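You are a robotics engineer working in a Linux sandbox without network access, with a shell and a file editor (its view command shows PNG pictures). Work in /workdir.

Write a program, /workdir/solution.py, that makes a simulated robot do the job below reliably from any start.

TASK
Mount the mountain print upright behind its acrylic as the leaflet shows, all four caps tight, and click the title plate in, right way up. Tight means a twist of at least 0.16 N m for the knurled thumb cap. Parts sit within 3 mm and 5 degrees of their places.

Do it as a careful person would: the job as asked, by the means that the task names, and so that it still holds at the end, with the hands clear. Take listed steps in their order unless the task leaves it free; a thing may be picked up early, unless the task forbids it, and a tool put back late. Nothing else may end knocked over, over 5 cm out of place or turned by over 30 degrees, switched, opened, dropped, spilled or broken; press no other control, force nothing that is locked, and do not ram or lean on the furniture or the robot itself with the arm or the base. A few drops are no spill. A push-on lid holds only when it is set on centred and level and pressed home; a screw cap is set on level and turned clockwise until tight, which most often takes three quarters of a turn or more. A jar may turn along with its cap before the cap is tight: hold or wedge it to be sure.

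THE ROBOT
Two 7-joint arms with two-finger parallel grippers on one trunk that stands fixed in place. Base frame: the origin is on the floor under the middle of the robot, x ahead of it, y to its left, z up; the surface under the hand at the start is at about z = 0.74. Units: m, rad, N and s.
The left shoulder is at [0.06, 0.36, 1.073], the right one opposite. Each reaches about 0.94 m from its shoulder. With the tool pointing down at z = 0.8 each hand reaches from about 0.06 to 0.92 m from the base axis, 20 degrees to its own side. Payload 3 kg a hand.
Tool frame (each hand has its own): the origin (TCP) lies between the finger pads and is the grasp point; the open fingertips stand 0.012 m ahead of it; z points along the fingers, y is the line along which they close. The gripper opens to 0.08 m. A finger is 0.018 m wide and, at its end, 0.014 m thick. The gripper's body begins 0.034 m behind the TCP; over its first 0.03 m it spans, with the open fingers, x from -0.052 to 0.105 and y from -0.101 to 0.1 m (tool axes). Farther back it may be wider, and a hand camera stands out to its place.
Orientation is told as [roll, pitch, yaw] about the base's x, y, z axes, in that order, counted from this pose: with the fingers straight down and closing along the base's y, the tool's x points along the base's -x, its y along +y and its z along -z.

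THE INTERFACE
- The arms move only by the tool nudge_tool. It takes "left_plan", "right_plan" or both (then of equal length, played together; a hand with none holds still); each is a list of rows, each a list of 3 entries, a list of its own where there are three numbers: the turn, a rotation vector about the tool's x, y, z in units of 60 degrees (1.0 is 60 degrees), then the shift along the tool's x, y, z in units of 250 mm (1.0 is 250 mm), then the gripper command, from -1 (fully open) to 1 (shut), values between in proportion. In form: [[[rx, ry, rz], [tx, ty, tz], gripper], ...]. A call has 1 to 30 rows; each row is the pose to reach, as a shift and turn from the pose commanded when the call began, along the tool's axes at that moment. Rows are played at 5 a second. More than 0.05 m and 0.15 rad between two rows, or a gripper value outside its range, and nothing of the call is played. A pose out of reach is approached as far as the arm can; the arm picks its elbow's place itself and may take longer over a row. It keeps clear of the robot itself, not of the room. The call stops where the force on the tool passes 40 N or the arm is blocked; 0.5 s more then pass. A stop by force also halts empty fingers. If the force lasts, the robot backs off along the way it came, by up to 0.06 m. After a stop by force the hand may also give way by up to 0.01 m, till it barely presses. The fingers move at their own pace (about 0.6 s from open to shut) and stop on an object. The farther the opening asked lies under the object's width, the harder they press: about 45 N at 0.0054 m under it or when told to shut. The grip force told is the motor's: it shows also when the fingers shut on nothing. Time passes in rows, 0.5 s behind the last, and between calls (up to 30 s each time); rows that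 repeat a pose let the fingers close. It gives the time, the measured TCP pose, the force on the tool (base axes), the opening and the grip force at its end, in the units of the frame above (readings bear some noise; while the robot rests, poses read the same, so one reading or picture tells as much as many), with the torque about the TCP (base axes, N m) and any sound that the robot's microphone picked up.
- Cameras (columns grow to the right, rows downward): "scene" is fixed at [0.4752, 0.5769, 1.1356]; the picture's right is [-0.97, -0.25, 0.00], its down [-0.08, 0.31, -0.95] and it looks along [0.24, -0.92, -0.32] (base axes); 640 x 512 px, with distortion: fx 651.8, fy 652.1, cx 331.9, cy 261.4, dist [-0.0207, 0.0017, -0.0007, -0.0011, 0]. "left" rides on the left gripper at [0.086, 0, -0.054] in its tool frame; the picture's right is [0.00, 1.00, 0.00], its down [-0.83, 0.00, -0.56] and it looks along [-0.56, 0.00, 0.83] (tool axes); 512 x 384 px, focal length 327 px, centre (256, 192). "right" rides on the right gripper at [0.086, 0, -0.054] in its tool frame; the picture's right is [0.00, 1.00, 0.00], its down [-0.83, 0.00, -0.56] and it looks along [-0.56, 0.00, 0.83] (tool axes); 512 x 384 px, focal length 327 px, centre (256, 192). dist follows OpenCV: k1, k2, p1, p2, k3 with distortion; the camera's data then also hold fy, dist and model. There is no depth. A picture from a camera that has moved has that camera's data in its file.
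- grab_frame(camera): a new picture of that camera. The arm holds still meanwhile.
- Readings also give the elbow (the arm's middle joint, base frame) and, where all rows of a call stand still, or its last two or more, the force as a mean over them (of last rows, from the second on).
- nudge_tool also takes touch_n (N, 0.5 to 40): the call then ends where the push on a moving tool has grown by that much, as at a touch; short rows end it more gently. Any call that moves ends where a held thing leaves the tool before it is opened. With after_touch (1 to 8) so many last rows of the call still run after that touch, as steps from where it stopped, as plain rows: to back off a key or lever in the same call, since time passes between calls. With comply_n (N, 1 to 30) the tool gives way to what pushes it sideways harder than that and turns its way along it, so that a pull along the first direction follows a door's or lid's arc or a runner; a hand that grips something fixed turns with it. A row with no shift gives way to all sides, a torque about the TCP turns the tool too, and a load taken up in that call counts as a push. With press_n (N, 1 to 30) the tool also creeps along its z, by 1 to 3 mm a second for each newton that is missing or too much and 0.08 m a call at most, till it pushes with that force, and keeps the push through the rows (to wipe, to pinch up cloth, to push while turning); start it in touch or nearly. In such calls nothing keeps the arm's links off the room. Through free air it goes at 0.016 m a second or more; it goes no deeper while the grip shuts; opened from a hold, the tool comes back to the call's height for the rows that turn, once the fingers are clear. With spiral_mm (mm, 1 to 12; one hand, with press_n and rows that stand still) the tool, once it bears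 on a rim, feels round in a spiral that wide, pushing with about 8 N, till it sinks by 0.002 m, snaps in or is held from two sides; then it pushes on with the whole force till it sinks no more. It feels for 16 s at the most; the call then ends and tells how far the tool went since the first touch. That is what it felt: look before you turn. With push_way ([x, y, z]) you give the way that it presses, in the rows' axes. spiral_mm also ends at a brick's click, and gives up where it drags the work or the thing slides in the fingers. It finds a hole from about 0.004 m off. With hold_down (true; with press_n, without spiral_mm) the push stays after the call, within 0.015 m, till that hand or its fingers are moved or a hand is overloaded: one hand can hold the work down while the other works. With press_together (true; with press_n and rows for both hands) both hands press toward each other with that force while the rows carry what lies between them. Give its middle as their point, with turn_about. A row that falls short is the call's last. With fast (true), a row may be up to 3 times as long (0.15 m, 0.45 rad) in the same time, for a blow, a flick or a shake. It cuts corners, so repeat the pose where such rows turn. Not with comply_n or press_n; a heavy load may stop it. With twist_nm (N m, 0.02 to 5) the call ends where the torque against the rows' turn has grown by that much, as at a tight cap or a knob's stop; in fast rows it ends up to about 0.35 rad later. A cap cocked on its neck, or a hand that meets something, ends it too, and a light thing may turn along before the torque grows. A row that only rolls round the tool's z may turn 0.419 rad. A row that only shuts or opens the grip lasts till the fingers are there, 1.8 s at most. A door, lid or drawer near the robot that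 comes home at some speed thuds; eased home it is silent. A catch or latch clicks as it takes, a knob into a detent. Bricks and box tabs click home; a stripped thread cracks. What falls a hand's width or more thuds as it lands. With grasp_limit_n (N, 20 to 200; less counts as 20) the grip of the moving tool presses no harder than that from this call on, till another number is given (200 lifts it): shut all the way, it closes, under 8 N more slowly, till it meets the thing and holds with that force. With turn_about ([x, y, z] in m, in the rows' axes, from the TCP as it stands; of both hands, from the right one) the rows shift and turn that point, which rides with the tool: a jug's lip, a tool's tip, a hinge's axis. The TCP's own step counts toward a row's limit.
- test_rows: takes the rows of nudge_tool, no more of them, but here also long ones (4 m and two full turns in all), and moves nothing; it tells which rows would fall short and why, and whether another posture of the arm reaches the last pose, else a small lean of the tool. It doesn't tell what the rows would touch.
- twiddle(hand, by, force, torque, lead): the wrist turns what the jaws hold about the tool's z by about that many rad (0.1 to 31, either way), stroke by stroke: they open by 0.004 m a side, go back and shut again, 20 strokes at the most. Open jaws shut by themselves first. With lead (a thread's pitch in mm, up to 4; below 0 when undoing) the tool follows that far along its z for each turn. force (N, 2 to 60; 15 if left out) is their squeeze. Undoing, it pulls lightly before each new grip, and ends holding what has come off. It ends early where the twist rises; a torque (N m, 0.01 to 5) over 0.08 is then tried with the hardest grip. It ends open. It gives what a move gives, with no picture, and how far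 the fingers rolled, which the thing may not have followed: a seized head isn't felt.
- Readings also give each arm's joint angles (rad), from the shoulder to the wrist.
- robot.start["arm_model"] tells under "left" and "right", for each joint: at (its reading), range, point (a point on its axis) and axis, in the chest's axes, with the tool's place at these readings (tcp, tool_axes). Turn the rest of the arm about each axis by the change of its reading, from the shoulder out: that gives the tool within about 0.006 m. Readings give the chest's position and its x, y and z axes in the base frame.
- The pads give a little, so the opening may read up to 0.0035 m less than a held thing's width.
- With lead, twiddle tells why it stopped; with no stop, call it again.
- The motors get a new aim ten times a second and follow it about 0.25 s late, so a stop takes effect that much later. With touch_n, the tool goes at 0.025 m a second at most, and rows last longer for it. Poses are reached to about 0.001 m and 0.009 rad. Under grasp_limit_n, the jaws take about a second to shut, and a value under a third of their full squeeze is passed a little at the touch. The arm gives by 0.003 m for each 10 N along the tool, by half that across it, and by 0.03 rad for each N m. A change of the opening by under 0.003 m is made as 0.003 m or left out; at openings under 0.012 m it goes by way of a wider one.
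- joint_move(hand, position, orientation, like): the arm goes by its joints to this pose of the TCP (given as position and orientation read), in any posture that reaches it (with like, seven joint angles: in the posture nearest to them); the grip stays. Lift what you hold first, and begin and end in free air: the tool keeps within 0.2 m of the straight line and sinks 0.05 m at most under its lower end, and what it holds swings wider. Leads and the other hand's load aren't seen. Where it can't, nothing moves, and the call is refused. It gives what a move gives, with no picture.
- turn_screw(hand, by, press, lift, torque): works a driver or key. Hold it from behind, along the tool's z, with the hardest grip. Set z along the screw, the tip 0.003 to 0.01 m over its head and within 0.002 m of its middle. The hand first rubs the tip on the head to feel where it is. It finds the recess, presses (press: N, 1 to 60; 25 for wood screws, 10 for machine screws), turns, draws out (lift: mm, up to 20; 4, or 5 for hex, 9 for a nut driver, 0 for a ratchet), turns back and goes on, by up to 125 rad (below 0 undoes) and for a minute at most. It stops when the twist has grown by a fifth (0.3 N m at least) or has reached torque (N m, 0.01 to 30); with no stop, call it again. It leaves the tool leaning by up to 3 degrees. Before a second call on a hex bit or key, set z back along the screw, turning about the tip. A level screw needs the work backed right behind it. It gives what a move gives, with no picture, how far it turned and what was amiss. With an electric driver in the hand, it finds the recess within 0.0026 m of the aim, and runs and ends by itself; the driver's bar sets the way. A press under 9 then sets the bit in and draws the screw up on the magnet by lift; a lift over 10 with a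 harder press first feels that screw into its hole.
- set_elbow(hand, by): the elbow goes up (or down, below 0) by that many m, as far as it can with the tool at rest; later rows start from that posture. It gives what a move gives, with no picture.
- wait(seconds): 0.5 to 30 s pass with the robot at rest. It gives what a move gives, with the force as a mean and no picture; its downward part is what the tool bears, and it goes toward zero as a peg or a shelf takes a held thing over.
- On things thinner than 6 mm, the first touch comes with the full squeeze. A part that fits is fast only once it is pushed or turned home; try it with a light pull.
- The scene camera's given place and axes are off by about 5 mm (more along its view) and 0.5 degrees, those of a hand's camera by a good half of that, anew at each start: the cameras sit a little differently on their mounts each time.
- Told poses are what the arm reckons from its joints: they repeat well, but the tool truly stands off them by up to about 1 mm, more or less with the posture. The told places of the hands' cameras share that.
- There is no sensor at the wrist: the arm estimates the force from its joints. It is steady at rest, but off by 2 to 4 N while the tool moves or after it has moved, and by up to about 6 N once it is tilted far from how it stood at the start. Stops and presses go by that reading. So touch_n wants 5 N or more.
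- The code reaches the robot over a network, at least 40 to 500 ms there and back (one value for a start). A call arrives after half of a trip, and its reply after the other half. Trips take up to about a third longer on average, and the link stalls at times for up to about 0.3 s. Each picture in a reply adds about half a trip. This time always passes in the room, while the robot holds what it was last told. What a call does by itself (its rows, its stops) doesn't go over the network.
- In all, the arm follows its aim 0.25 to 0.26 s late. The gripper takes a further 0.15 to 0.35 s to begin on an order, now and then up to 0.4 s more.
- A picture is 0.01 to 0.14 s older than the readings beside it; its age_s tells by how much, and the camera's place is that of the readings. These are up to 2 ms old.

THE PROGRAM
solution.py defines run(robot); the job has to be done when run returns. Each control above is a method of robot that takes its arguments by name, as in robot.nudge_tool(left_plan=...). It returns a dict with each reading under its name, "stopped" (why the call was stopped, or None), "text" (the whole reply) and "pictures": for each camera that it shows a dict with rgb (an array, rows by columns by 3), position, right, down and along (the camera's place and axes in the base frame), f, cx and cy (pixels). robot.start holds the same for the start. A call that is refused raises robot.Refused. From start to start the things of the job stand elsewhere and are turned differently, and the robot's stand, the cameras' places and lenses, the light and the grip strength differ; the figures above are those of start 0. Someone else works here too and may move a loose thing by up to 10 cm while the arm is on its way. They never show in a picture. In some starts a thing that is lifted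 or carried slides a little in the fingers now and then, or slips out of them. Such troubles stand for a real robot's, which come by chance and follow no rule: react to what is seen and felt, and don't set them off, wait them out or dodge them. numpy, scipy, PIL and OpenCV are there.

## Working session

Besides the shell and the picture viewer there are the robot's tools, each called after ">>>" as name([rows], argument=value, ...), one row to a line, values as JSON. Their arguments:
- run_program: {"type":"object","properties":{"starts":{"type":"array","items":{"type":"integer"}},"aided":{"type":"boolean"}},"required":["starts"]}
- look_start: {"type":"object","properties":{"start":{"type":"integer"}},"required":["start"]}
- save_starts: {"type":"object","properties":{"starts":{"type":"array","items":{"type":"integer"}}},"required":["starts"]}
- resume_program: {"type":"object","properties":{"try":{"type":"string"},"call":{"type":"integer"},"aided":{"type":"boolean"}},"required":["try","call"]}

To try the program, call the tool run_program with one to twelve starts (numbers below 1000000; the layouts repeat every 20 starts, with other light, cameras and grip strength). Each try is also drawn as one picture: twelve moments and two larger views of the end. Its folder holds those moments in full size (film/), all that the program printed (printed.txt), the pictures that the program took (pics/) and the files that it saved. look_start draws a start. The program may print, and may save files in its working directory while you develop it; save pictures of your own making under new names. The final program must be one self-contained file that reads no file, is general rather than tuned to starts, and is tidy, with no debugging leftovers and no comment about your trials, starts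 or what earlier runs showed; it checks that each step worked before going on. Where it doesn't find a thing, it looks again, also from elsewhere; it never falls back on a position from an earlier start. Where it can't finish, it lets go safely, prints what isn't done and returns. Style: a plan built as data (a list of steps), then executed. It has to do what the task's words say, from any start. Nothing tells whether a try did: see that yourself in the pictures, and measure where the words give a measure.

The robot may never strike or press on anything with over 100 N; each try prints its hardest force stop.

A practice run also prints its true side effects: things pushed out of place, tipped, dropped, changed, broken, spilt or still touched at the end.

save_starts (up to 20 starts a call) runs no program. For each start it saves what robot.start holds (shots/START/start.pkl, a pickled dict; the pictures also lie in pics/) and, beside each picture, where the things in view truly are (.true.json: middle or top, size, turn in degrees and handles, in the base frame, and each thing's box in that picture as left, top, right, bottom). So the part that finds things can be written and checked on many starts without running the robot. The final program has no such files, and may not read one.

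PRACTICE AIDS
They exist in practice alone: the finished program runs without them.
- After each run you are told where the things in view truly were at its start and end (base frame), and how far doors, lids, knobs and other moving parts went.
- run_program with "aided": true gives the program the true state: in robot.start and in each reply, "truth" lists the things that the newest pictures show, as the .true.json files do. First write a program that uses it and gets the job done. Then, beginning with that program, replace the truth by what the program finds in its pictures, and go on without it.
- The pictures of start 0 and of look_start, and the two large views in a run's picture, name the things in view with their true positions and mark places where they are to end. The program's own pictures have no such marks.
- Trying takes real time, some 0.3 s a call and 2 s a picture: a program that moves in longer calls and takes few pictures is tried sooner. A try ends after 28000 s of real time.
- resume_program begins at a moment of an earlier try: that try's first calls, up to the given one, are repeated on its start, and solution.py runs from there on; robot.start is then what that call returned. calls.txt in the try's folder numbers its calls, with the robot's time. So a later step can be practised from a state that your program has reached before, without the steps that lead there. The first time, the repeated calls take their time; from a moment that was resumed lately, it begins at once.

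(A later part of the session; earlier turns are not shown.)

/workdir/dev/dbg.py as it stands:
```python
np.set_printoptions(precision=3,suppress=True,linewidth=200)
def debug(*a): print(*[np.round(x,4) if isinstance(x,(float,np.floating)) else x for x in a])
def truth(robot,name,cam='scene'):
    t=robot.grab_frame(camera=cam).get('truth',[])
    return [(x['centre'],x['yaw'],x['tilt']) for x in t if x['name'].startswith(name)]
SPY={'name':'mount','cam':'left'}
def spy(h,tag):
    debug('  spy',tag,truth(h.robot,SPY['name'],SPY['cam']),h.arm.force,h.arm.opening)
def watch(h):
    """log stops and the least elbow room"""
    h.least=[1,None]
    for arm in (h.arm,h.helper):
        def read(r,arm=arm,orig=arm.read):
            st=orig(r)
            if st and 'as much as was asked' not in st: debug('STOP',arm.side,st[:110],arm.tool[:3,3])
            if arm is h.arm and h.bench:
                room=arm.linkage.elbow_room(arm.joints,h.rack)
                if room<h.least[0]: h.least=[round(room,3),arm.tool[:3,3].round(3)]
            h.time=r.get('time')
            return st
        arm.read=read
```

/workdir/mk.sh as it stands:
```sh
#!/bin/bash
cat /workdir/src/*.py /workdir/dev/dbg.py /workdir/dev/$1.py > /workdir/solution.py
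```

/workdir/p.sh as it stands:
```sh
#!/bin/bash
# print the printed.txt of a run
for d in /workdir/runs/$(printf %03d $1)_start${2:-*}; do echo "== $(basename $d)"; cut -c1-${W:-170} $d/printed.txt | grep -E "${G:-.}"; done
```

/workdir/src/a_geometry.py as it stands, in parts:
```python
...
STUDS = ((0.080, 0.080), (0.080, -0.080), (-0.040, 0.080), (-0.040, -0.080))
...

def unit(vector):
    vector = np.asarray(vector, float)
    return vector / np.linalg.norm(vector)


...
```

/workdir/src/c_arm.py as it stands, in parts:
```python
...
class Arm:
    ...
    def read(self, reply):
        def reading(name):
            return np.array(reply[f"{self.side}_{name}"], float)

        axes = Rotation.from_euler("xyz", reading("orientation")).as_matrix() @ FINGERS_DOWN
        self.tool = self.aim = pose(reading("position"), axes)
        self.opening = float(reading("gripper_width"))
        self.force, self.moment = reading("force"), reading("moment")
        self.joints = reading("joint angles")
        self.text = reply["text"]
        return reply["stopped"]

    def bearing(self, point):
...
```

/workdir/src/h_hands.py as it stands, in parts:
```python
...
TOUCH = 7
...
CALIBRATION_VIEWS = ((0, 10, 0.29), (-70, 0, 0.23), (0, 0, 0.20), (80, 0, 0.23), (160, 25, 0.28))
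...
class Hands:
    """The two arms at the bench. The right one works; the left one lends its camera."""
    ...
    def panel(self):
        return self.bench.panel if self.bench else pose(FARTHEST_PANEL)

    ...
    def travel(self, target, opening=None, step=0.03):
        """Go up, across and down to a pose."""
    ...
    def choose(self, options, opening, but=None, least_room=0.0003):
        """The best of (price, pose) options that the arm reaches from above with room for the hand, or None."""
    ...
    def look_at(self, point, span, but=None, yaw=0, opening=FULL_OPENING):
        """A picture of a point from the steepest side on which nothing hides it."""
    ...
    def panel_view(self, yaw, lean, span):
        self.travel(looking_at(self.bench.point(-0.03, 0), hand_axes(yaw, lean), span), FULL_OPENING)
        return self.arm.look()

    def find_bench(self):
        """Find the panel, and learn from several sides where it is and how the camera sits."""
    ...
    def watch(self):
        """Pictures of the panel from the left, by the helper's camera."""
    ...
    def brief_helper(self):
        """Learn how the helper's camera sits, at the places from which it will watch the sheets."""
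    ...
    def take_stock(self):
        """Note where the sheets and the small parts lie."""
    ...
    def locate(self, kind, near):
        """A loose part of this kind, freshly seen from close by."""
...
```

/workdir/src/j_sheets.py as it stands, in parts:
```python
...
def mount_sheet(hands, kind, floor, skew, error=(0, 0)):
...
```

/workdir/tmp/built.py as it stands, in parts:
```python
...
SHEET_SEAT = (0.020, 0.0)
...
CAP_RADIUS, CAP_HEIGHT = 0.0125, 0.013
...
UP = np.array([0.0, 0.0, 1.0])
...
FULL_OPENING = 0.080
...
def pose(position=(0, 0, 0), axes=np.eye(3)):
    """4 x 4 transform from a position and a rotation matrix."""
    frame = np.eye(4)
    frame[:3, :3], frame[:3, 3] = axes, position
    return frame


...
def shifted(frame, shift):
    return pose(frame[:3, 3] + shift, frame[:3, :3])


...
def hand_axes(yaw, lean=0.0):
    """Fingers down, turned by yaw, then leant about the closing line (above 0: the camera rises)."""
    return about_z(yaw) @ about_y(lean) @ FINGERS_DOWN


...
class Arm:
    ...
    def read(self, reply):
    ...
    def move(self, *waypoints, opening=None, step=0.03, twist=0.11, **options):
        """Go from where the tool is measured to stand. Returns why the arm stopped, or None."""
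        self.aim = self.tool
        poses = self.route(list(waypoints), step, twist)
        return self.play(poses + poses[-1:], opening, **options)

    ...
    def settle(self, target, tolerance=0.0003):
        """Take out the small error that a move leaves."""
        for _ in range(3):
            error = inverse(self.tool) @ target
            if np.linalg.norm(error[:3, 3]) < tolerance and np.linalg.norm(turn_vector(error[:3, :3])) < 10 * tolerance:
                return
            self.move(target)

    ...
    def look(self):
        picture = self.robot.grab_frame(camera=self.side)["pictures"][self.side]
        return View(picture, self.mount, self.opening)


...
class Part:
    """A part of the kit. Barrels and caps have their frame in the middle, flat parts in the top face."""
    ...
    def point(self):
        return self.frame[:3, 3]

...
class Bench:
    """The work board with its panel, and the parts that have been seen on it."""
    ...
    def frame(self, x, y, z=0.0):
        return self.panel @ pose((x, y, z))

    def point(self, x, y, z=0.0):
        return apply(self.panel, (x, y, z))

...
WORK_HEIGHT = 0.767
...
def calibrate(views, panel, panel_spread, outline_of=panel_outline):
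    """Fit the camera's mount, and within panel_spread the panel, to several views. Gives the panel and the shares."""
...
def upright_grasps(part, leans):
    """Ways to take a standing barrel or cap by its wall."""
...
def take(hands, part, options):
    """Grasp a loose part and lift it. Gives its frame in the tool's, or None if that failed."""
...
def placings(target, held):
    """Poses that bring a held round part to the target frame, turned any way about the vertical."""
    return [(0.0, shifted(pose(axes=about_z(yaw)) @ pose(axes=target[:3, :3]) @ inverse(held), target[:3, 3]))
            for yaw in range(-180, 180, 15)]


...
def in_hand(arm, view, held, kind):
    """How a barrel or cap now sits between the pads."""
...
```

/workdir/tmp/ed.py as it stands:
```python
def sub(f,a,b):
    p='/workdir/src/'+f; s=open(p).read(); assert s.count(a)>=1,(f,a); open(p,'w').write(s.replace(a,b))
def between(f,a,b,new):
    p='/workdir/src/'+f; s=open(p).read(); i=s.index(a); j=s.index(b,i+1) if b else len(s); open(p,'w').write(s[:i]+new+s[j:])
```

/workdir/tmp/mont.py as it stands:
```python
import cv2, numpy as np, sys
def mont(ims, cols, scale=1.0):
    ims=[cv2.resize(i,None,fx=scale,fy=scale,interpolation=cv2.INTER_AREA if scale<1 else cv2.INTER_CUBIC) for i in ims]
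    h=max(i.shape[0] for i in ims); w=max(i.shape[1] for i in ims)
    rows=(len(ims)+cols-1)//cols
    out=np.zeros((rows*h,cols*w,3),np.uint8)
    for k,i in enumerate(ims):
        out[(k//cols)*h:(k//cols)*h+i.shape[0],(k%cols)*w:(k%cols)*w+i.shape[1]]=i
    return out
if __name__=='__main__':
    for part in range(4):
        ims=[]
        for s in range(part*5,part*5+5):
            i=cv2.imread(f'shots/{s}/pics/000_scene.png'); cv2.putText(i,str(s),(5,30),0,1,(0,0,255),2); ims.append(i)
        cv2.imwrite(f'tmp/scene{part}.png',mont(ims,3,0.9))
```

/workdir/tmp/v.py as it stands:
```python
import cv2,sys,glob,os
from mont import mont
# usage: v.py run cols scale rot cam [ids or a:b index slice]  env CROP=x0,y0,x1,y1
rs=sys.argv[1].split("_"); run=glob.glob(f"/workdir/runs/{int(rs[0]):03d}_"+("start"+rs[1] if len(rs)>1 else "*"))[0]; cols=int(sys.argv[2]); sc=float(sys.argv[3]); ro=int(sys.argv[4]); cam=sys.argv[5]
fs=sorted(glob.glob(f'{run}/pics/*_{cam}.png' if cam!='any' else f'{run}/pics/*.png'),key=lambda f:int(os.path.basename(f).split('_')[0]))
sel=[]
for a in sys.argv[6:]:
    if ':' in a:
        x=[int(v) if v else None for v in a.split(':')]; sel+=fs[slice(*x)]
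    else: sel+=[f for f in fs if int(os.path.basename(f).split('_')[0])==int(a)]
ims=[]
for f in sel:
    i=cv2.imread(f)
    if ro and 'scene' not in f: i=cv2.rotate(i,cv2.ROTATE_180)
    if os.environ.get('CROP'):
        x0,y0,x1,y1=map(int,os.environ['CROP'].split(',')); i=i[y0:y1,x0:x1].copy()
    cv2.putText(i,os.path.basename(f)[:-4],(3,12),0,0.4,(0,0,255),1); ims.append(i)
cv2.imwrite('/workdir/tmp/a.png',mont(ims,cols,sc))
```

```bash
cd /workdir; W=200 ./p.sh 20 | grep -v "   in hand\|   seen"
```

```text
== 020_start0
feel 0.7665 [0.1 0.6 0.9]
rise 2.0914
helper [0.866 0.916 0.931] [-0.365  0.331 -4.305]
panel [ 0.774 -0.326  0.766] ['p', 'a', 'c', 'c', 'c', 'c', 't', 'b', 'b', 'b', 'b'] 81.1
refresh [-0.199 -0.048] -0.0845 0.9333
barrel [-0.033  0.158 -0.008] True
   NOT HELD 0.0335
barrel [ 0.017  0.169 -0.008] True
STOP right stopped in row 6 (right hand): the held thing left the tool; the commanded pose is now the measured one [ 0.791 -0.158  0.801]
   NOT HELD 0.0
barrel [-0.111  0.249 -0.008] True
   stud [-0.233 -0.272  0.001] 0.7916
   down False [-0.456 -0.126  0.301] [ 0.005  0.844 -1.203] 0.0171
barrel [ 0.016  0.169 -0.008] True
   stud [-0.088 -0.405  0.001] 0.9249
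   down False [-0.551  0.021  0.104] [-0.033  0.943 -0.4  ] 0.0171
barrel [-0.005  0.396 -0.008] True
TROUBLE there is no room to grasp a barrel
time 239.0 least elbow room [0.08, array([ 0.754, -0.627,  0.943])]
== 020_start2
feel 0.7676 [ 0.  -0.7  1.5]
rise 1.928
helper [0.828 0.883 0.941] [ 0.154 -2.657  2.246]
panel [ 0.724 -0.325  0.768] ['p', 'a', 'c', 'c', 'c', 'c', 'b', 't', 'b', 'b', 'b'] 80.2
refresh [-0.304  0.082] -0.05 0.932
barrel [ 0.004  0.161 -0.008] True
   stud [-0.094 -0.666 -0.006] 0.9692
   down False [-0.069 -0.595  0.097] [-0.789  0.818 -1.104] 0.0161
barrel [-0.196  0.183 -0.017] True
   stud [-0.687  0.513 -0.013] 0.7495
   down False [-0.099 -0.428 -0.1  ] [ 1.201  0.455 -0.995] 0.0168
barrel [-0.164  0.364 -0.008] True
   stud [-0.13  -0.366  0.   ] 0.9744
   down False [ 0.295  0.451 -0.401] [-0.606  0.351  0.001] 0.0161
barrel [-0.06   0.413 -0.008] True
   stud [-0.535  0.578 -0.004] 0.9741
   down False [-0.951  0.396 -1.2  ] [ 1.15  -0.355 -3.8  ] 0.0161
time 262.0
refresh [0.022 0.037] 0.0592 0.929
shut 62 None 0.0285 0.0353
raised None 0.0025 [-0.1  2.1 -0.4]
in hand [ 1.481 -0.776 -0.738] [0.225 0.431 0.611] 0.7314
  spy hover [([0.75, -0.327, 0.842], -90.0, 25)] [ 0.6  2.2 -0.5] 0.0025
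rooms [0.008 0.008 0.008 0.009 0.006]
  spy on tips [([0.746, -0.325, 0.829], -90.0, 24)] [1.5 3.1 2.4] 0.0025
  spy low [([0.746, -0.326, 0.799], -90.0, 9)] [-1.1  2.6  1.6] 0.08
  spy back [([0.745, -0.326, 0.788], -90.0, 0)] [-0.1  2.7 -0.1] 0.08
feel 0.7904 [0.2 0.3 0.4]
refresh [-0.171 -0.027] 0.0399 0.915
shut 68 None 0.0357 0.0461
raised None 0.0025 [ 0.5  1.3 -1.3]
STOP right stopped in row 4 (right hand): the held thing left the tool; the commanded pose is now the measured one [ 0.681 -0.541  0.882]
in hand [-14.168  12.839  -0.422] [-0.02   0.747 -1.455] 0.2685
  spy hover [([0.769, -0.561, 0.773], -74.0, 12)] [ 1.7  1.9 -0.7] 0.0
Traceback (most recent call last):
  File "solution.py", line 1632, in run
    mount_sheet(h,'acrylic',.023,25)
    ~~~~~~~~~~~^^^^^^^^^^^^^^^^^^^^^
  File "solution.py", line 1591, in mount_sheet
    lay_sheet(hands, held, floor, skew, error)
    ~~~~~~~~~^^^^^^^^^^^^^^^^^^^^^^^^^^^^^^^^^
  File "solution.py", line 1524, in lay_sheet
    correction = inverse(pinch(np.eye(4), 0, skew) @ held)
                         ~~~~~~~~~~~~~~~~~~~~~~~~~~^~~~~~
ValueError: matmul: Input operand 1 does not have enough dimensions (has 0, gufunc core with signature (n?,k),(k,m?)->(n?,m?) requires 1)
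```

```bash
cd /workdir
python3 - <<'EOF'
import sys; sys.path.insert(0,'tmp')
from ed import *
sub('a_geometry.py','''def unit(vector):''','''class Mishap(Trouble):
    """A part has slipped or is not where it was seen; the step can be begun again."""


def unit(vector):''')
sub('c_arm.py','''        return reply["stopped"]
''','''        if "left the tool" in (reply["stopped"] or ""):
            raise Mishap("a part slipped out of the fingers")
        return reply["stopped"]
''')
EOF
cat > dev/r2.py <<'EOF'
def again(f,*a):
    for _ in range(3):
        try: return f(*a)
        except Mishap as m: debug('MISHAP',m)
def run(robot):
    h=Hands(robot); watch(h); SPY['cam']='scene'
    try:
        h.find_bench(); h.brief_helper(); h.take_stock()
        for stud in STUDS: again(mount_barrel,h,stud)
        debug('time',h.time)
        mount_sheet(h,'print',.020,-25); SPY['name']='acry'
        mount_sheet(h,'acrylic',.023,25)
    except Trouble as t: print("TROUBLE",t)
    debug('time',h.time,'least elbow room',h.least)
EOF
./mk.sh r2
```

```text
(no output)
```

>>> run_program(starts=[7], aided=true)

```text
start 7: the program ran to its end; ended at 515 s after 355 calls; force stops 1, the hardest at 72 N; side effects: none; picture: runs/021_start7/film.png
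truly, at the start (base frame, m): spacer barrel middle [0.656, -0.179, 0.759], turned -76.0 degrees; spacer barrel middle [0.492, -0.099, 0.759], turned 5.0 degrees; spacer barrel middle [0.538, -0.193, 0.759], turned -39.0 degrees; spacer barrel middle [0.518, 0.084, 0.759], turned -45.0 degrees; mountain print middle [0.705, -0.037, 0.775], turned -90.0 degrees; acrylic cover middle [0.705, -0.617, 0.775], turned -90.0 degrees; knurled thumb cap middle [0.545, -0.527, 0.755], turned -90.0 degrees; knurled thumb cap middle [0.537, -0.6, 0.755], turned -179.0 degrees; knurled thumb cap middle [0.545, -0.647, 0.755], turned -90.0 degrees; knurled thumb cap middle [0.545, -0.707, 0.755], turned -90.0 degrees; title plate middle [0.52, -0.327, 0.759], turned -90.0 degrees; studded oak panel middle [0.675, -0.327, 0.775], turned -90.0 degrees; standoff job board middle [0.655, -0.327, 0.757], turned -90.0 degrees
truly, at the end (base frame, m): spacer barrel middle [0.754, -0.246, 0.777], turned -91.0 degrees; spacer barrel middle [0.634, -0.246, 0.777], turned 8.0 degrees; spacer barrel middle [0.635, -0.406, 0.777], turned -83.0 degrees; mountain print middle [0.696, -0.326, 0.788], turned -90.0 degrees; acrylic cover middle [0.696, -0.326, 0.791], turned -90.0 degrees; title plate middle [0.52, -0.327, 0.759], turned -90.0 degrees; studded oak panel middle [0.675, -0.326, 0.775], turned -90.0 degrees; standoff job board middle [0.655, -0.327, 0.757], turned -90.0 degrees; leaflet middle [0.937, -0.254, 0.873], turned -89.0 degrees
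0.227 -0.903] [ 1.275 -0.416  0.305] 0.0173
   seen [-0.383 -0.019  0.251] 0.922
barrel [-0.137  0.134 -0.008] True
   in hand [-0.169  0.057 -1.042] -0.2142 0.9219
   in hand [-0.051  0.028 -1.068] 0.0155 0.9538
   stud [ 0.354 -0.1    0.001] 0.9539
   down False [ 0.528 -0.486  0.205] [-1.406 -0.57  -0.713] 0.0162
   seen [-0.262  0.456  0.118] 0.9047
barrel [-0.182  0.228 -0.008] True
   in hand [-0.097  0.105 -1.31 ] 0.1536 0.9619
MISHAP a part slipped out of the fingers
barrel [-0.156  0.411 -0.008] True
   in hand [-0.058  0.042 -0.747] -0.2113 0.8817
MISHAP a part slipped out of the fingers
barrel [-0.182  0.228 -0.008] True
   in hand [ 0.215  0.054 -1.155] -0.075 0.9659
   in hand [-0.113  0.064 -0.972] -0.2705 0.9074
   stud [0.383 0.122 0.002] 0.8638
   down False [ 0.469 -0.542 -0.095] [ 0.221 -0.684  0.404] 0.0162
   seen [-0.625  0.076 -0.117] 0.916
barrel [-0.16   0.388 -0.009] False
   NOT HELD 0.0262
barrel [-0.16   0.388 -0.009] False
STOP right stopped in row 2 (right hand): the force on the tool passed its limit at 72 N (the readings are from after the [0.515 0.056 0.764]
barrel [-0.156  0.177 -0.008] True
   in hand [-0.032  0.057 -1.122] -0.1888 0.8819
   in hand [-0.046  0.013 -1.124] -0.1363 0.9153
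   stud [ 0.279  0.076 -0.001] 0.9956
   down False [-0.109  0.212  0.101] [ 0.733 -1.342  0.593] 0.0171
   seen [0.173 0.777 0.215] 0.9462
time 341.1
refresh [-0.332  0.181] -0.0027 0.9156
shut 62 None 0.0326 0.0353
raised None 0.0028 [ 0.  -2.1  0.1]
in hand [-1.184  0.175 -0.099] [-0.094 -0.104  0.93 ] 0.7332
  spy hover [([0.698, -0.326, 0.843], -89.0, 25)] [-1.2 -2.3  1.5] 0.0027
rooms [0.007 0.008 0.008 0.009 0.006]
  spy on tips [([0.698, -0.325, 0.829], -90.0, 24)] [-1.1 -3.4  2.5] 0.0027
  spy low [([0.697, -0.326, 0.801], -90.0, 10)] [-2.7 -2.8  1.6] 0.08
  spy back [([0.695, -0.326, 0.788], -90.0, 0)] [-0.7 -3.5  0.6] 0.08
feel 0.7903 [-1.7 -1.9  0.8]
refresh [-0.038  0.424] 0.0255 0.9368
shut 68 None 0.0375 0.0461
raised None 0.0026 [ 1.2 -1.   0.2]
in hand [ 0.636 -2.784 -0.276] [ 0.094  0.395 -1.103] 0.7603
  spy hover [([0.702, -0.328, 0.843], -91.0, 25)] [-0.1 -2.1  1.8] 0.0026
rooms [0.007 0.007 0.008 0.008 0.   ]
  spy on tips [([0.697, -0.325, 0.828], -90.0, 23)] [ 2.1 -1.5  1.3] 0.0026
  spy low [([0.696, -0.325, 0.802], -90.0, 8)] [ 0.  -2.8  0.7] 0.08
  spy back [([0.696, -0.326, 0.791], -90.0, 0)] [ 0.2 -1.7  1.5] 0.08
feel 0.7932 [ 0.3 -2.3  1.9]
time 515.2 least elbow room [0.042, array([ 0.633, -0.616,  0.882])]
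```

```bash
cd /workdir
cat > dev/c1.py <<'EOF'
def quick(robot):
    h=Hands(robot); watch(h)
    h.travel(pose((0.58,-0.36,WORK_HEIGHT+0.36),hand_axes(0,12)),FULL_OPENING)
    b=h.bench=Bench(pose((0.675,-0.326,0.767)),30)
    views=[h.panel_view(*v) for v in CALIBRATION_VIEWS]
    b.panel,sh=calibrate(views,b.panel,[.004,.004,0,0,0,.02],covered_panel_outline)
    debug(b.panel[:3,3],np.array(sh))
    b.mounted=[Part('acrylic',b.frame(*SHEET_SEAT,0.026))]
    return h
def run(robot):
    h=quick(robot); b=h.bench; arm=h.arm
    for k,stud in enumerate(STUDS):
        part=h.locate('cap',b.point(*stud))
        held=take(h,part,upright_grasps(part,(0,)))
        debug('held',held[:3,3],arm.opening)
        seat=b.frame(*stud,0.026+CAP_HEIGHT/2)
        tool=h.choose(placings(seat,held),0.04,least_room=-0.004)
        h.travel(shifted(tool,UP*0.02),step=0.02); arm.settle(shifted(tool,UP*0.02))
        in_hand(arm,arm.look(),held,'cap')
        arm.move(shifted(tool,UP*0.011)); arm.settle(shifted(tool,UP*0.011),0.0002)
        st=arm.move(shifted(tool,[0.0,0.0015*(k==3),0]),step=0.002,touch_n=TOUCH)
        debug('down',bool(st),(arm.tool-tool)[:3,3]*1000,arm.force)
        for _ in range(3):
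            r=robot.twiddle(hand='right',by=31,force=(15,30,15,15)[k],torque=(0.25,0.25,0.2,0.3)[k],lead=1.0); arm.read(r)
            debug('twiddle',(arm.tool-tool)[:3,3]*1000,arm.opening,arm.force,arm.moment,r['time'],r['stopped'],[ (k_,r[k_]) for k_ in r if not k_.startswith(('left','right','chest','text','pict','truth','time','stopped'))])
            if k==0: print(r['text'][:600])
            if r['stopped'] : break
        arm.asked=arm.opening
        arm.move(shifted(arm.tool,UP*0.04),step=0.01)
        b.mounted.append(Part('cap',seat))
        h.look_at(seat[:3,3],0.17)
EOF
./mk.sh c1
```

```text
(no output)
```

>>> resume_program(try="021_start7", call=355, aided=true)

```text
start 7: the program ran to its end; ended at 1181 s after 154 calls; force stops 1, the hardest at 72 N; side effects: none; picture: runs/022_start7/film.png
truly, at the start (base frame, m): spacer barrel middle [0.656, -0.179, 0.759], turned -76.0 degrees; spacer barrel middle [0.492, -0.099, 0.759], turned 5.0 degrees; spacer barrel middle [0.538, -0.193, 0.759], turned -39.0 degrees; spacer barrel middle [0.518, 0.084, 0.759], turned -45.0 degrees; mountain print middle [0.705, -0.037, 0.775], turned -90.0 degrees; acrylic cover middle [0.705, -0.617, 0.775], turned -90.0 degrees; knurled thumb cap middle [0.545, -0.527, 0.755], turned -90.0 degrees; knurled thumb cap middle [0.537, -0.6, 0.755], turned -179.0 degrees; knurled thumb cap middle [0.545, -0.647, 0.755], turned -90.0 degrees; knurled thumb cap middle [0.545, -0.707, 0.755], turned -90.0 degrees; title plate middle [0.52, -0.327, 0.759], turned -90.0 degrees; studded oak panel middle [0.675, -0.327, 0.775], turned -90.0 degrees; standoff job board middle [0.655, -0.327, 0.757], turned -90.0 degrees
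truly, at the end (base frame, m): spacer barrel middle [0.754, -0.248, 0.777], turned -91.0 degrees; spacer barrel middle [0.634, -0.247, 0.777], turned 8.0 degrees; spacer barrel middle [0.753, -0.407, 0.777], turned -68.0 degrees; spacer barrel middle [0.634, -0.407, 0.777], turned -83.0 degrees; mountain print middle [0.694, -0.327, 0.788], turned -90.0 degrees; acrylic cover middle [0.695, -0.327, 0.791], turned -90.0 degrees; knurled thumb cap middle [0.754, -0.248, 0.799], turned -66.0 degrees; knurled thumb cap middle [0.754, -0.408, 0.799], turned -104.0 degrees; knurled thumb cap middle [0.634, -0.248, 0.799], turned -48.0 degrees; knurled thumb cap middle [0.634, -0.408, 0.799], turned -74.0 degrees; title plate middle [0.52, -0.327, 0.759], turned -90.0 degrees; studded oak panel middle [0.674, -0.328, 0.775], turned -90.0 degrees; standoff job board middle [0.655, -0.327, 0.757], turned -90.0 degrees; leaflet middle [0.937, -0.254, 0.873], turned -89.0 degrees
349]
left_force: [0.5, 0.6, 1.0]
left_mean force: [0.36, 0.55, 1.06]
left_moment: [0.05, 0.07, 0.03]
left_gripper_width: 0.08
left_grasp_force: 0.0
left_joint angles: [0.541, -0.881, 0.035, 2.742, 0.033, 1.281, 0.902]
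left_elbow: [-0.1059, 0.456, 1.337]
right_position: [0.754, -0.2468, 0.8083]
right_orientation: [-0.014, -0.018, 0.832]
right_force: [-0.5, -1.2, 0.0]
right_mean force: [-0.79, -1.16, -0.18]
right_moment: [0.1, -0.11, 0.08]
right_gripper_width: 0.0379
right_grasp_force: 0.0
right_joint angles:
   in hand [-0.405  0.085 -0.943] -0.0403 0.6316
held [0.    0.    0.009] 0.0237
   in hand [-2.084  0.09   0.116] -0.614 0.9752
down True [0.232 0.349 8.201] [-0.1 -2.3 -0.8]
twiddle [-1.168 -1.351  6.301] 0.0376 [ 0.6 -2.   0.7] [ 0.23 -0.01  0.05] 786.5 None [('stops so far', '1, the hardest at 72 N'), ('fingers rolled', 17.802), ('strokes', 7)]
STOP right the twist at the wrist rose to the torque asked for [ 0.754 -0.407  0.813]
twiddle [-1.368 -1.551  4.701] 0.0376 [-0.3 -0.7 -1.1] [ 0.   -0.16  0.03] 853.8 the twist at the wrist rose to the torque asked for [('stops so far', '1, the hardest at 72 N'), ('fingers rolled', 12.636), ('strokes', 7)]
   in hand [-0.649 -0.021 -0.458] -0.6837 0.6455
held [-0.     0.     0.009] 0.0241
   in hand [-1.911  0.121  0.323] -1.1854 0.913
down True [ 0.419 -0.366  3.897] [ 0.7 -1.6 -0.3]
twiddle [-0.881 -2.266  0.997] 0.0383 [-0.5 -2.4 -0.7] [ 0.25  0.   -0.11] 956.5 None [('stops so far', '1, the hardest at 72 N'), ('fingers rolled', 18.675), ('strokes', 7)]
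STOP right the twist at the wrist rose to the torque asked for [ 0.634 -0.247  0.808]
twiddle [-0.881 -1.466 -0.103] 0.0381 [ 0.2 -1.1  0.6] [-0.01 -0.08 -0.03] 1001.6 the twist at the wrist rose to the torque asked for [('stops so far', '1, the hardest at 72 N'), ('fingers rolled', 6.353), ('strokes', 5)]
   in hand [-0.42   0.079 -0.605] -0.2669 0.6627
held [-0.     0.     0.009] 0.0241
   in hand [-1.889 -0.026  0.328] -0.6664 0.8696
down True [0.026 0.815 8.102] [ 1.1 -2.6 -0.6]
twiddle [-1.574 -0.785  7.002] 0.038 [ 0.  -1.4 -0.7] [ 0.02 -0.11  0.07] 1103.0 None [('stops so far', '1, the hardest at 72 N'), ('fingers rolled', 19.548), ('strokes', 7)]
STOP right the twist at the wrist rose to the torque asked for [ 0.634 -0.407  0.815]
twiddle [-1.074 -1.285  7.002] 0.038 [ 0.1 -1.3  1. ] [ 0.07 -0.1  -0.02] 1173.8 the twist at the wrist rose to the torque asked for [('stops so far', '1, the hardest at 72 N'), ('fingers rolled', 13.788), ('strokes', 7)]
```

```bash
cd /workdir; W=420 ./p.sh 22
```

```text
== 022_start7
[ 0.675 -0.326  0.767] [0.922 0.814 0.789 0.954 0.968]
   in hand [-0.241 -0.151 -0.69 ] -0.0662 0.5
held [0.    0.    0.009] 0.0241
   in hand [-1.709  0.129  0.351] -0.5399 0.9318
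down True [-0.094 -0.47   4.   ] [-1.  -1.4  0.3]
twiddle [-0.294 -0.77   1.4  ] 0.0383 [-1.3 -1.8 -0.2] [ 0.1  -0.2   0.04] 639.5 None [('stops so far', '1, the hardest at 72 N'), ('fingers rolled', 18.151), ('strokes', 7)]
time: 639.5
left_position: [0.3004, 0.2004, 1.1002]
left_orientation: [-0.004, 0.004, 0.349]
left_force: [0.5, 0.9, 1.8]
left_mean force: [0.46, 0.83, 1.81]
left_moment: [0.02, 0.18, 0.13]
left_gripper_width: 0.08
left_grasp_force: 0.0
left_joint angles: [0.543, -0.881, 0.035, 2.742, 0.033, 1.281, 0.902]
left_elbow: [-0.1059, 0.456, 1.337]
right_position: [0.7549, -0.2466, 0.8094]
right_orientation: [0.014, 0.001, -1.922]
right_force: [-1.3, -1.8, -0.2]
right_mean force: [-1.2, -1.69, -0.17]
right_moment: [0.1, -0.2, 0.04]
right_gripper_width: 0.0383
right_grasp_force: 0.1
right_joint angles: 
STOP right the twist at the wrist rose to the torque asked for [ 0.754 -0.247  0.808]
twiddle [-1.194 -0.97   0.3  ] 0.0379 [-0.5 -1.2  0. ] [ 0.1  -0.11  0.08] 687.2 the twist at the wrist rose to the torque asked for [('stops so far', '1, the hardest at 72 N'), ('fingers rolled', 7.592), ('strokes', 5)]
time: 687.2
left_position: [0.3004, 0.2004, 1.1002]
left_orientation: [-0.004, 0.004, 0.349]
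left_force: [0.5, 0.6, 1.0]
left_mean force: [0.36, 0.55, 1.06]
left_moment: [0.05, 0.07, 0.03]
left_gripper_width: 0.08
left_grasp_force: 0.0
left_joint angles: [0.541, -0.881, 0.035, 2.742, 0.033, 1.281, 0.902]
left_elbow: [-0.1059, 0.456, 1.337]
right_position: [0.754, -0.2468, 0.8083]
right_orientation: [-0.014, -0.018, 0.832]
right_force: [-0.5, -1.2, 0.0]
right_mean force: [-0.79, -1.16, -0.18]
right_moment: [0.1, -0.11, 0.08]
right_gripper_width: 0.0379
right_grasp_force: 0.0
right_joint angles:
   in hand [-0.405  0.085 -0.943] -0.0403 0.6316
held [0.    0.    0.009] 0.0237
   in hand [-2.084  0.09   0.116] -0.614 0.9752
down True [0.232 0.349 8.201] [-0.1 -2.3 -0.8]
twiddle [-1.168 -1.351  6.301] 0.0376 [ 0.6 -2.   0.7] [ 0.23 -0.01  0.05] 786.5 None [('stops so far', '1, the hardest at 72 N'), ('fingers rolled', 17.802), ('strokes', 7)]
STOP right the twist at the wrist rose to the torque asked for [ 0.754 -0.407  0.813]
twiddle [-1.368 -1.551  4.701] 0.0376 [-0.3 -0.7 -1.1] [ 0.   -0.16  0.03] 853.8 the twist at the wrist rose to the torque asked for [('stops so far', '1, the hardest at 72 N'), ('fingers rolled', 12.636), ('strokes', 7)]
   in hand [-0.649 -0.021 -0.458] -0.6837 0.6455
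held [-0.     0.     0.009] 0.0241
   in hand [-1.911  0.121  0.323] -1.1854 0.913
down True [ 0.419 -0.366  3.897] [ 0.7 -1.6 -0.3]
twiddle [-0.881 -2.266  0.997] 0.0383 [-0.5 -2.4 -0.7] [ 0.25  0.   -0.11] 956.5 None [('stops so far', '1, the hardest at 72 N'), ('fingers rolled', 18.675), ('strokes', 7)]
STOP right the twist at the wrist rose to the torque asked for [ 0.634 -0.247  0.808]
twiddle [-0.881 -1.466 -0.103] 0.0381 [ 0.2 -1.1  0.6] [-0.01 -0.08 -0.03] 1001.6 the twist at the wrist rose to the torque asked for [('stops so far', '1, the hardest at 72 N'), ('fingers rolled', 6.353), ('strokes', 5)]
   in hand [-0.42   0.079 -0.605] -0.2669 0.6627
held [-0.     0.     0.009] 0.0241
   in hand [-1.889 -0.026  0.328] -0.6664 0.8696
down True [0.026 0.815 8.102] [ 1.1 -2.6 -0.6]
twiddle [-1.574 -0.785  7.002] 0.038 [ 0.  -1.4 -0.7] [ 0.02 -0.11  0.07] 1103.0 None [('stops so far', '1, the hardest at 72 N'), ('fingers rolled', 19.548), ('strokes', 7)]
STOP right the twist at the wrist rose to the torque asked for [ 0.634 -0.407  0.815]
twiddle [-1.074 -1.285  7.002] 0.038 [ 0.1 -1.3  1. ] [ 0.07 -0.1  -0.02] 1173.8 the twist at the wrist rose to the torque asked for [('stops so far', '1, the hardest at 72 N'), ('fingers rolled', 13.788), ('strokes', 7)]
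```

```bash
cd /workdir; ls runs/022_start7/pics | grep png | tr '\n' ' '; CROP=156,60,356,240 python3 tmp/v.py 22 4 2 1 right -16:
```

```text
407_right.png 410_right.png 413_right.png 417_right.png 420_right.png 423_right.png 426_right.png 431_right.png 437_right.png 445_right.png 459_right.png 462_right.png 466_right.png 472_right.png 480_right.png 495_right.png 498_right.png 502_right.png 508_right.png 516_right.png 530_right.png 533_right.png 537_right.png 543_right.png 551_right.png 565_right.png 
```

View /workdir/tmp/a.png

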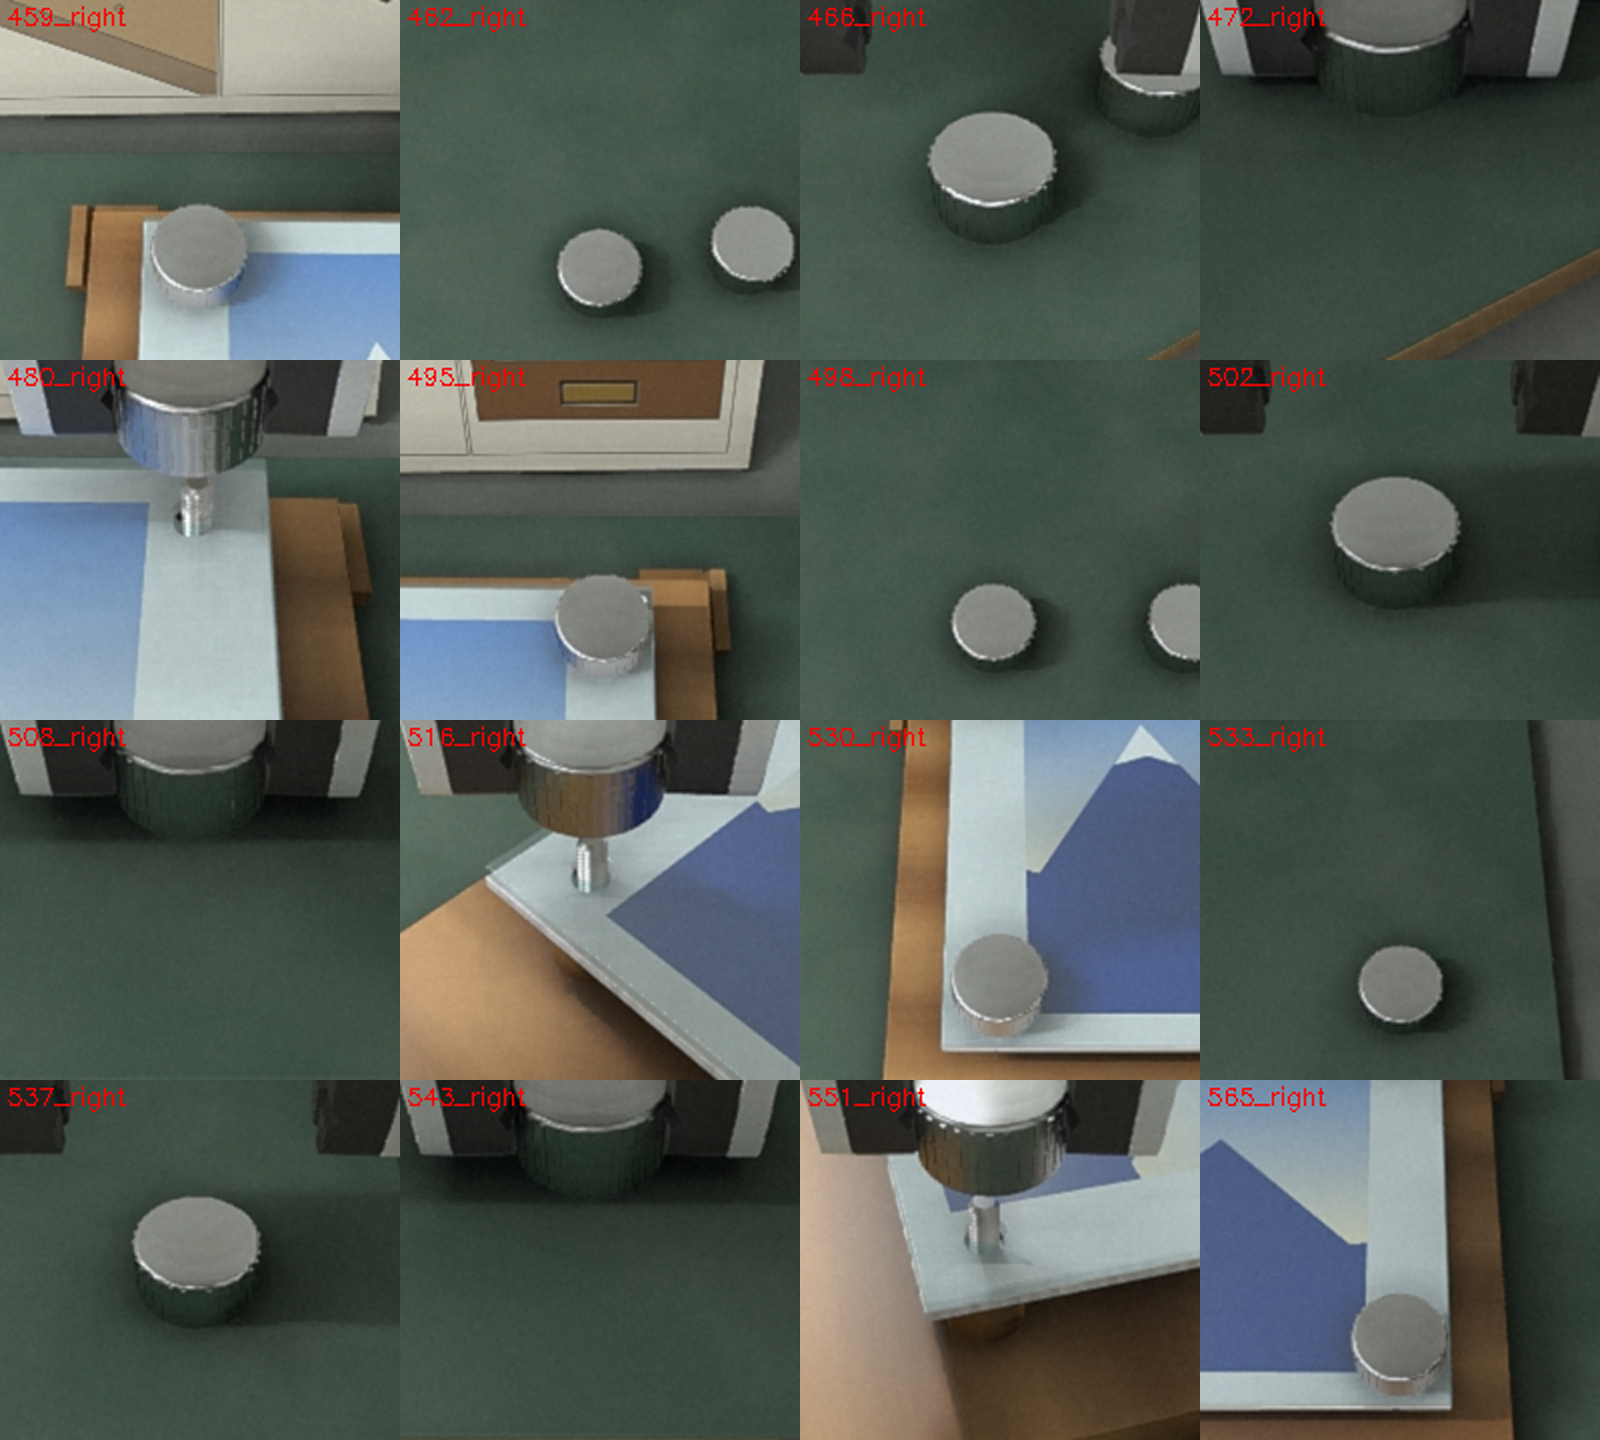

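```bash
cd /workdir && ls && wc -l src/*.py dev/*.py && cat mk.sh p.sh
```

```text
dev
mk.sh
p.sh
pics
runs
shots
solution.py
src
start0
tmp
  119 src/a_geometry.py
  229 src/b_camera.py
  238 src/c_arm.py
   75 src/d_shapes.py
  112 src/e_search.py
  127 src/f_bench.py
  145 src/g_finders.py
  198 src/h_hands.py
  209 src/i_barrels.py
  155 src/j_sheets.py
   41 dev/base0.py
   59 dev/base1.py
   31 dev/c1.py
   21 dev/dbg.py
   22 dev/e1.py
   44 dev/e2.py
   23 dev/e3.py
   33 dev/e4.py
   23 dev/e5.py
   28 dev/e6.py
    8 dev/r1.py
   14 dev/r2.py
   30 dev/s1.py
   40 dev/s2.py
   22 dev/s3.py
   13 dev/s4.py
    6 dev/t1.py
 2065 total
#!/bin/bash
cat /workdir/src/*.py /workdir/dev/dbg.py /workdir/dev/$1.py > /workdir/solution.py
#!/bin/bash
# print the printed.txt of a run
for d in /workdir/runs/$(printf %03d $1)_start${2:-*}; do echo "== $(basename $d)"; cut -c1-${W:-170} $d/printed.txt | grep -E "${G:-.}"; done
```

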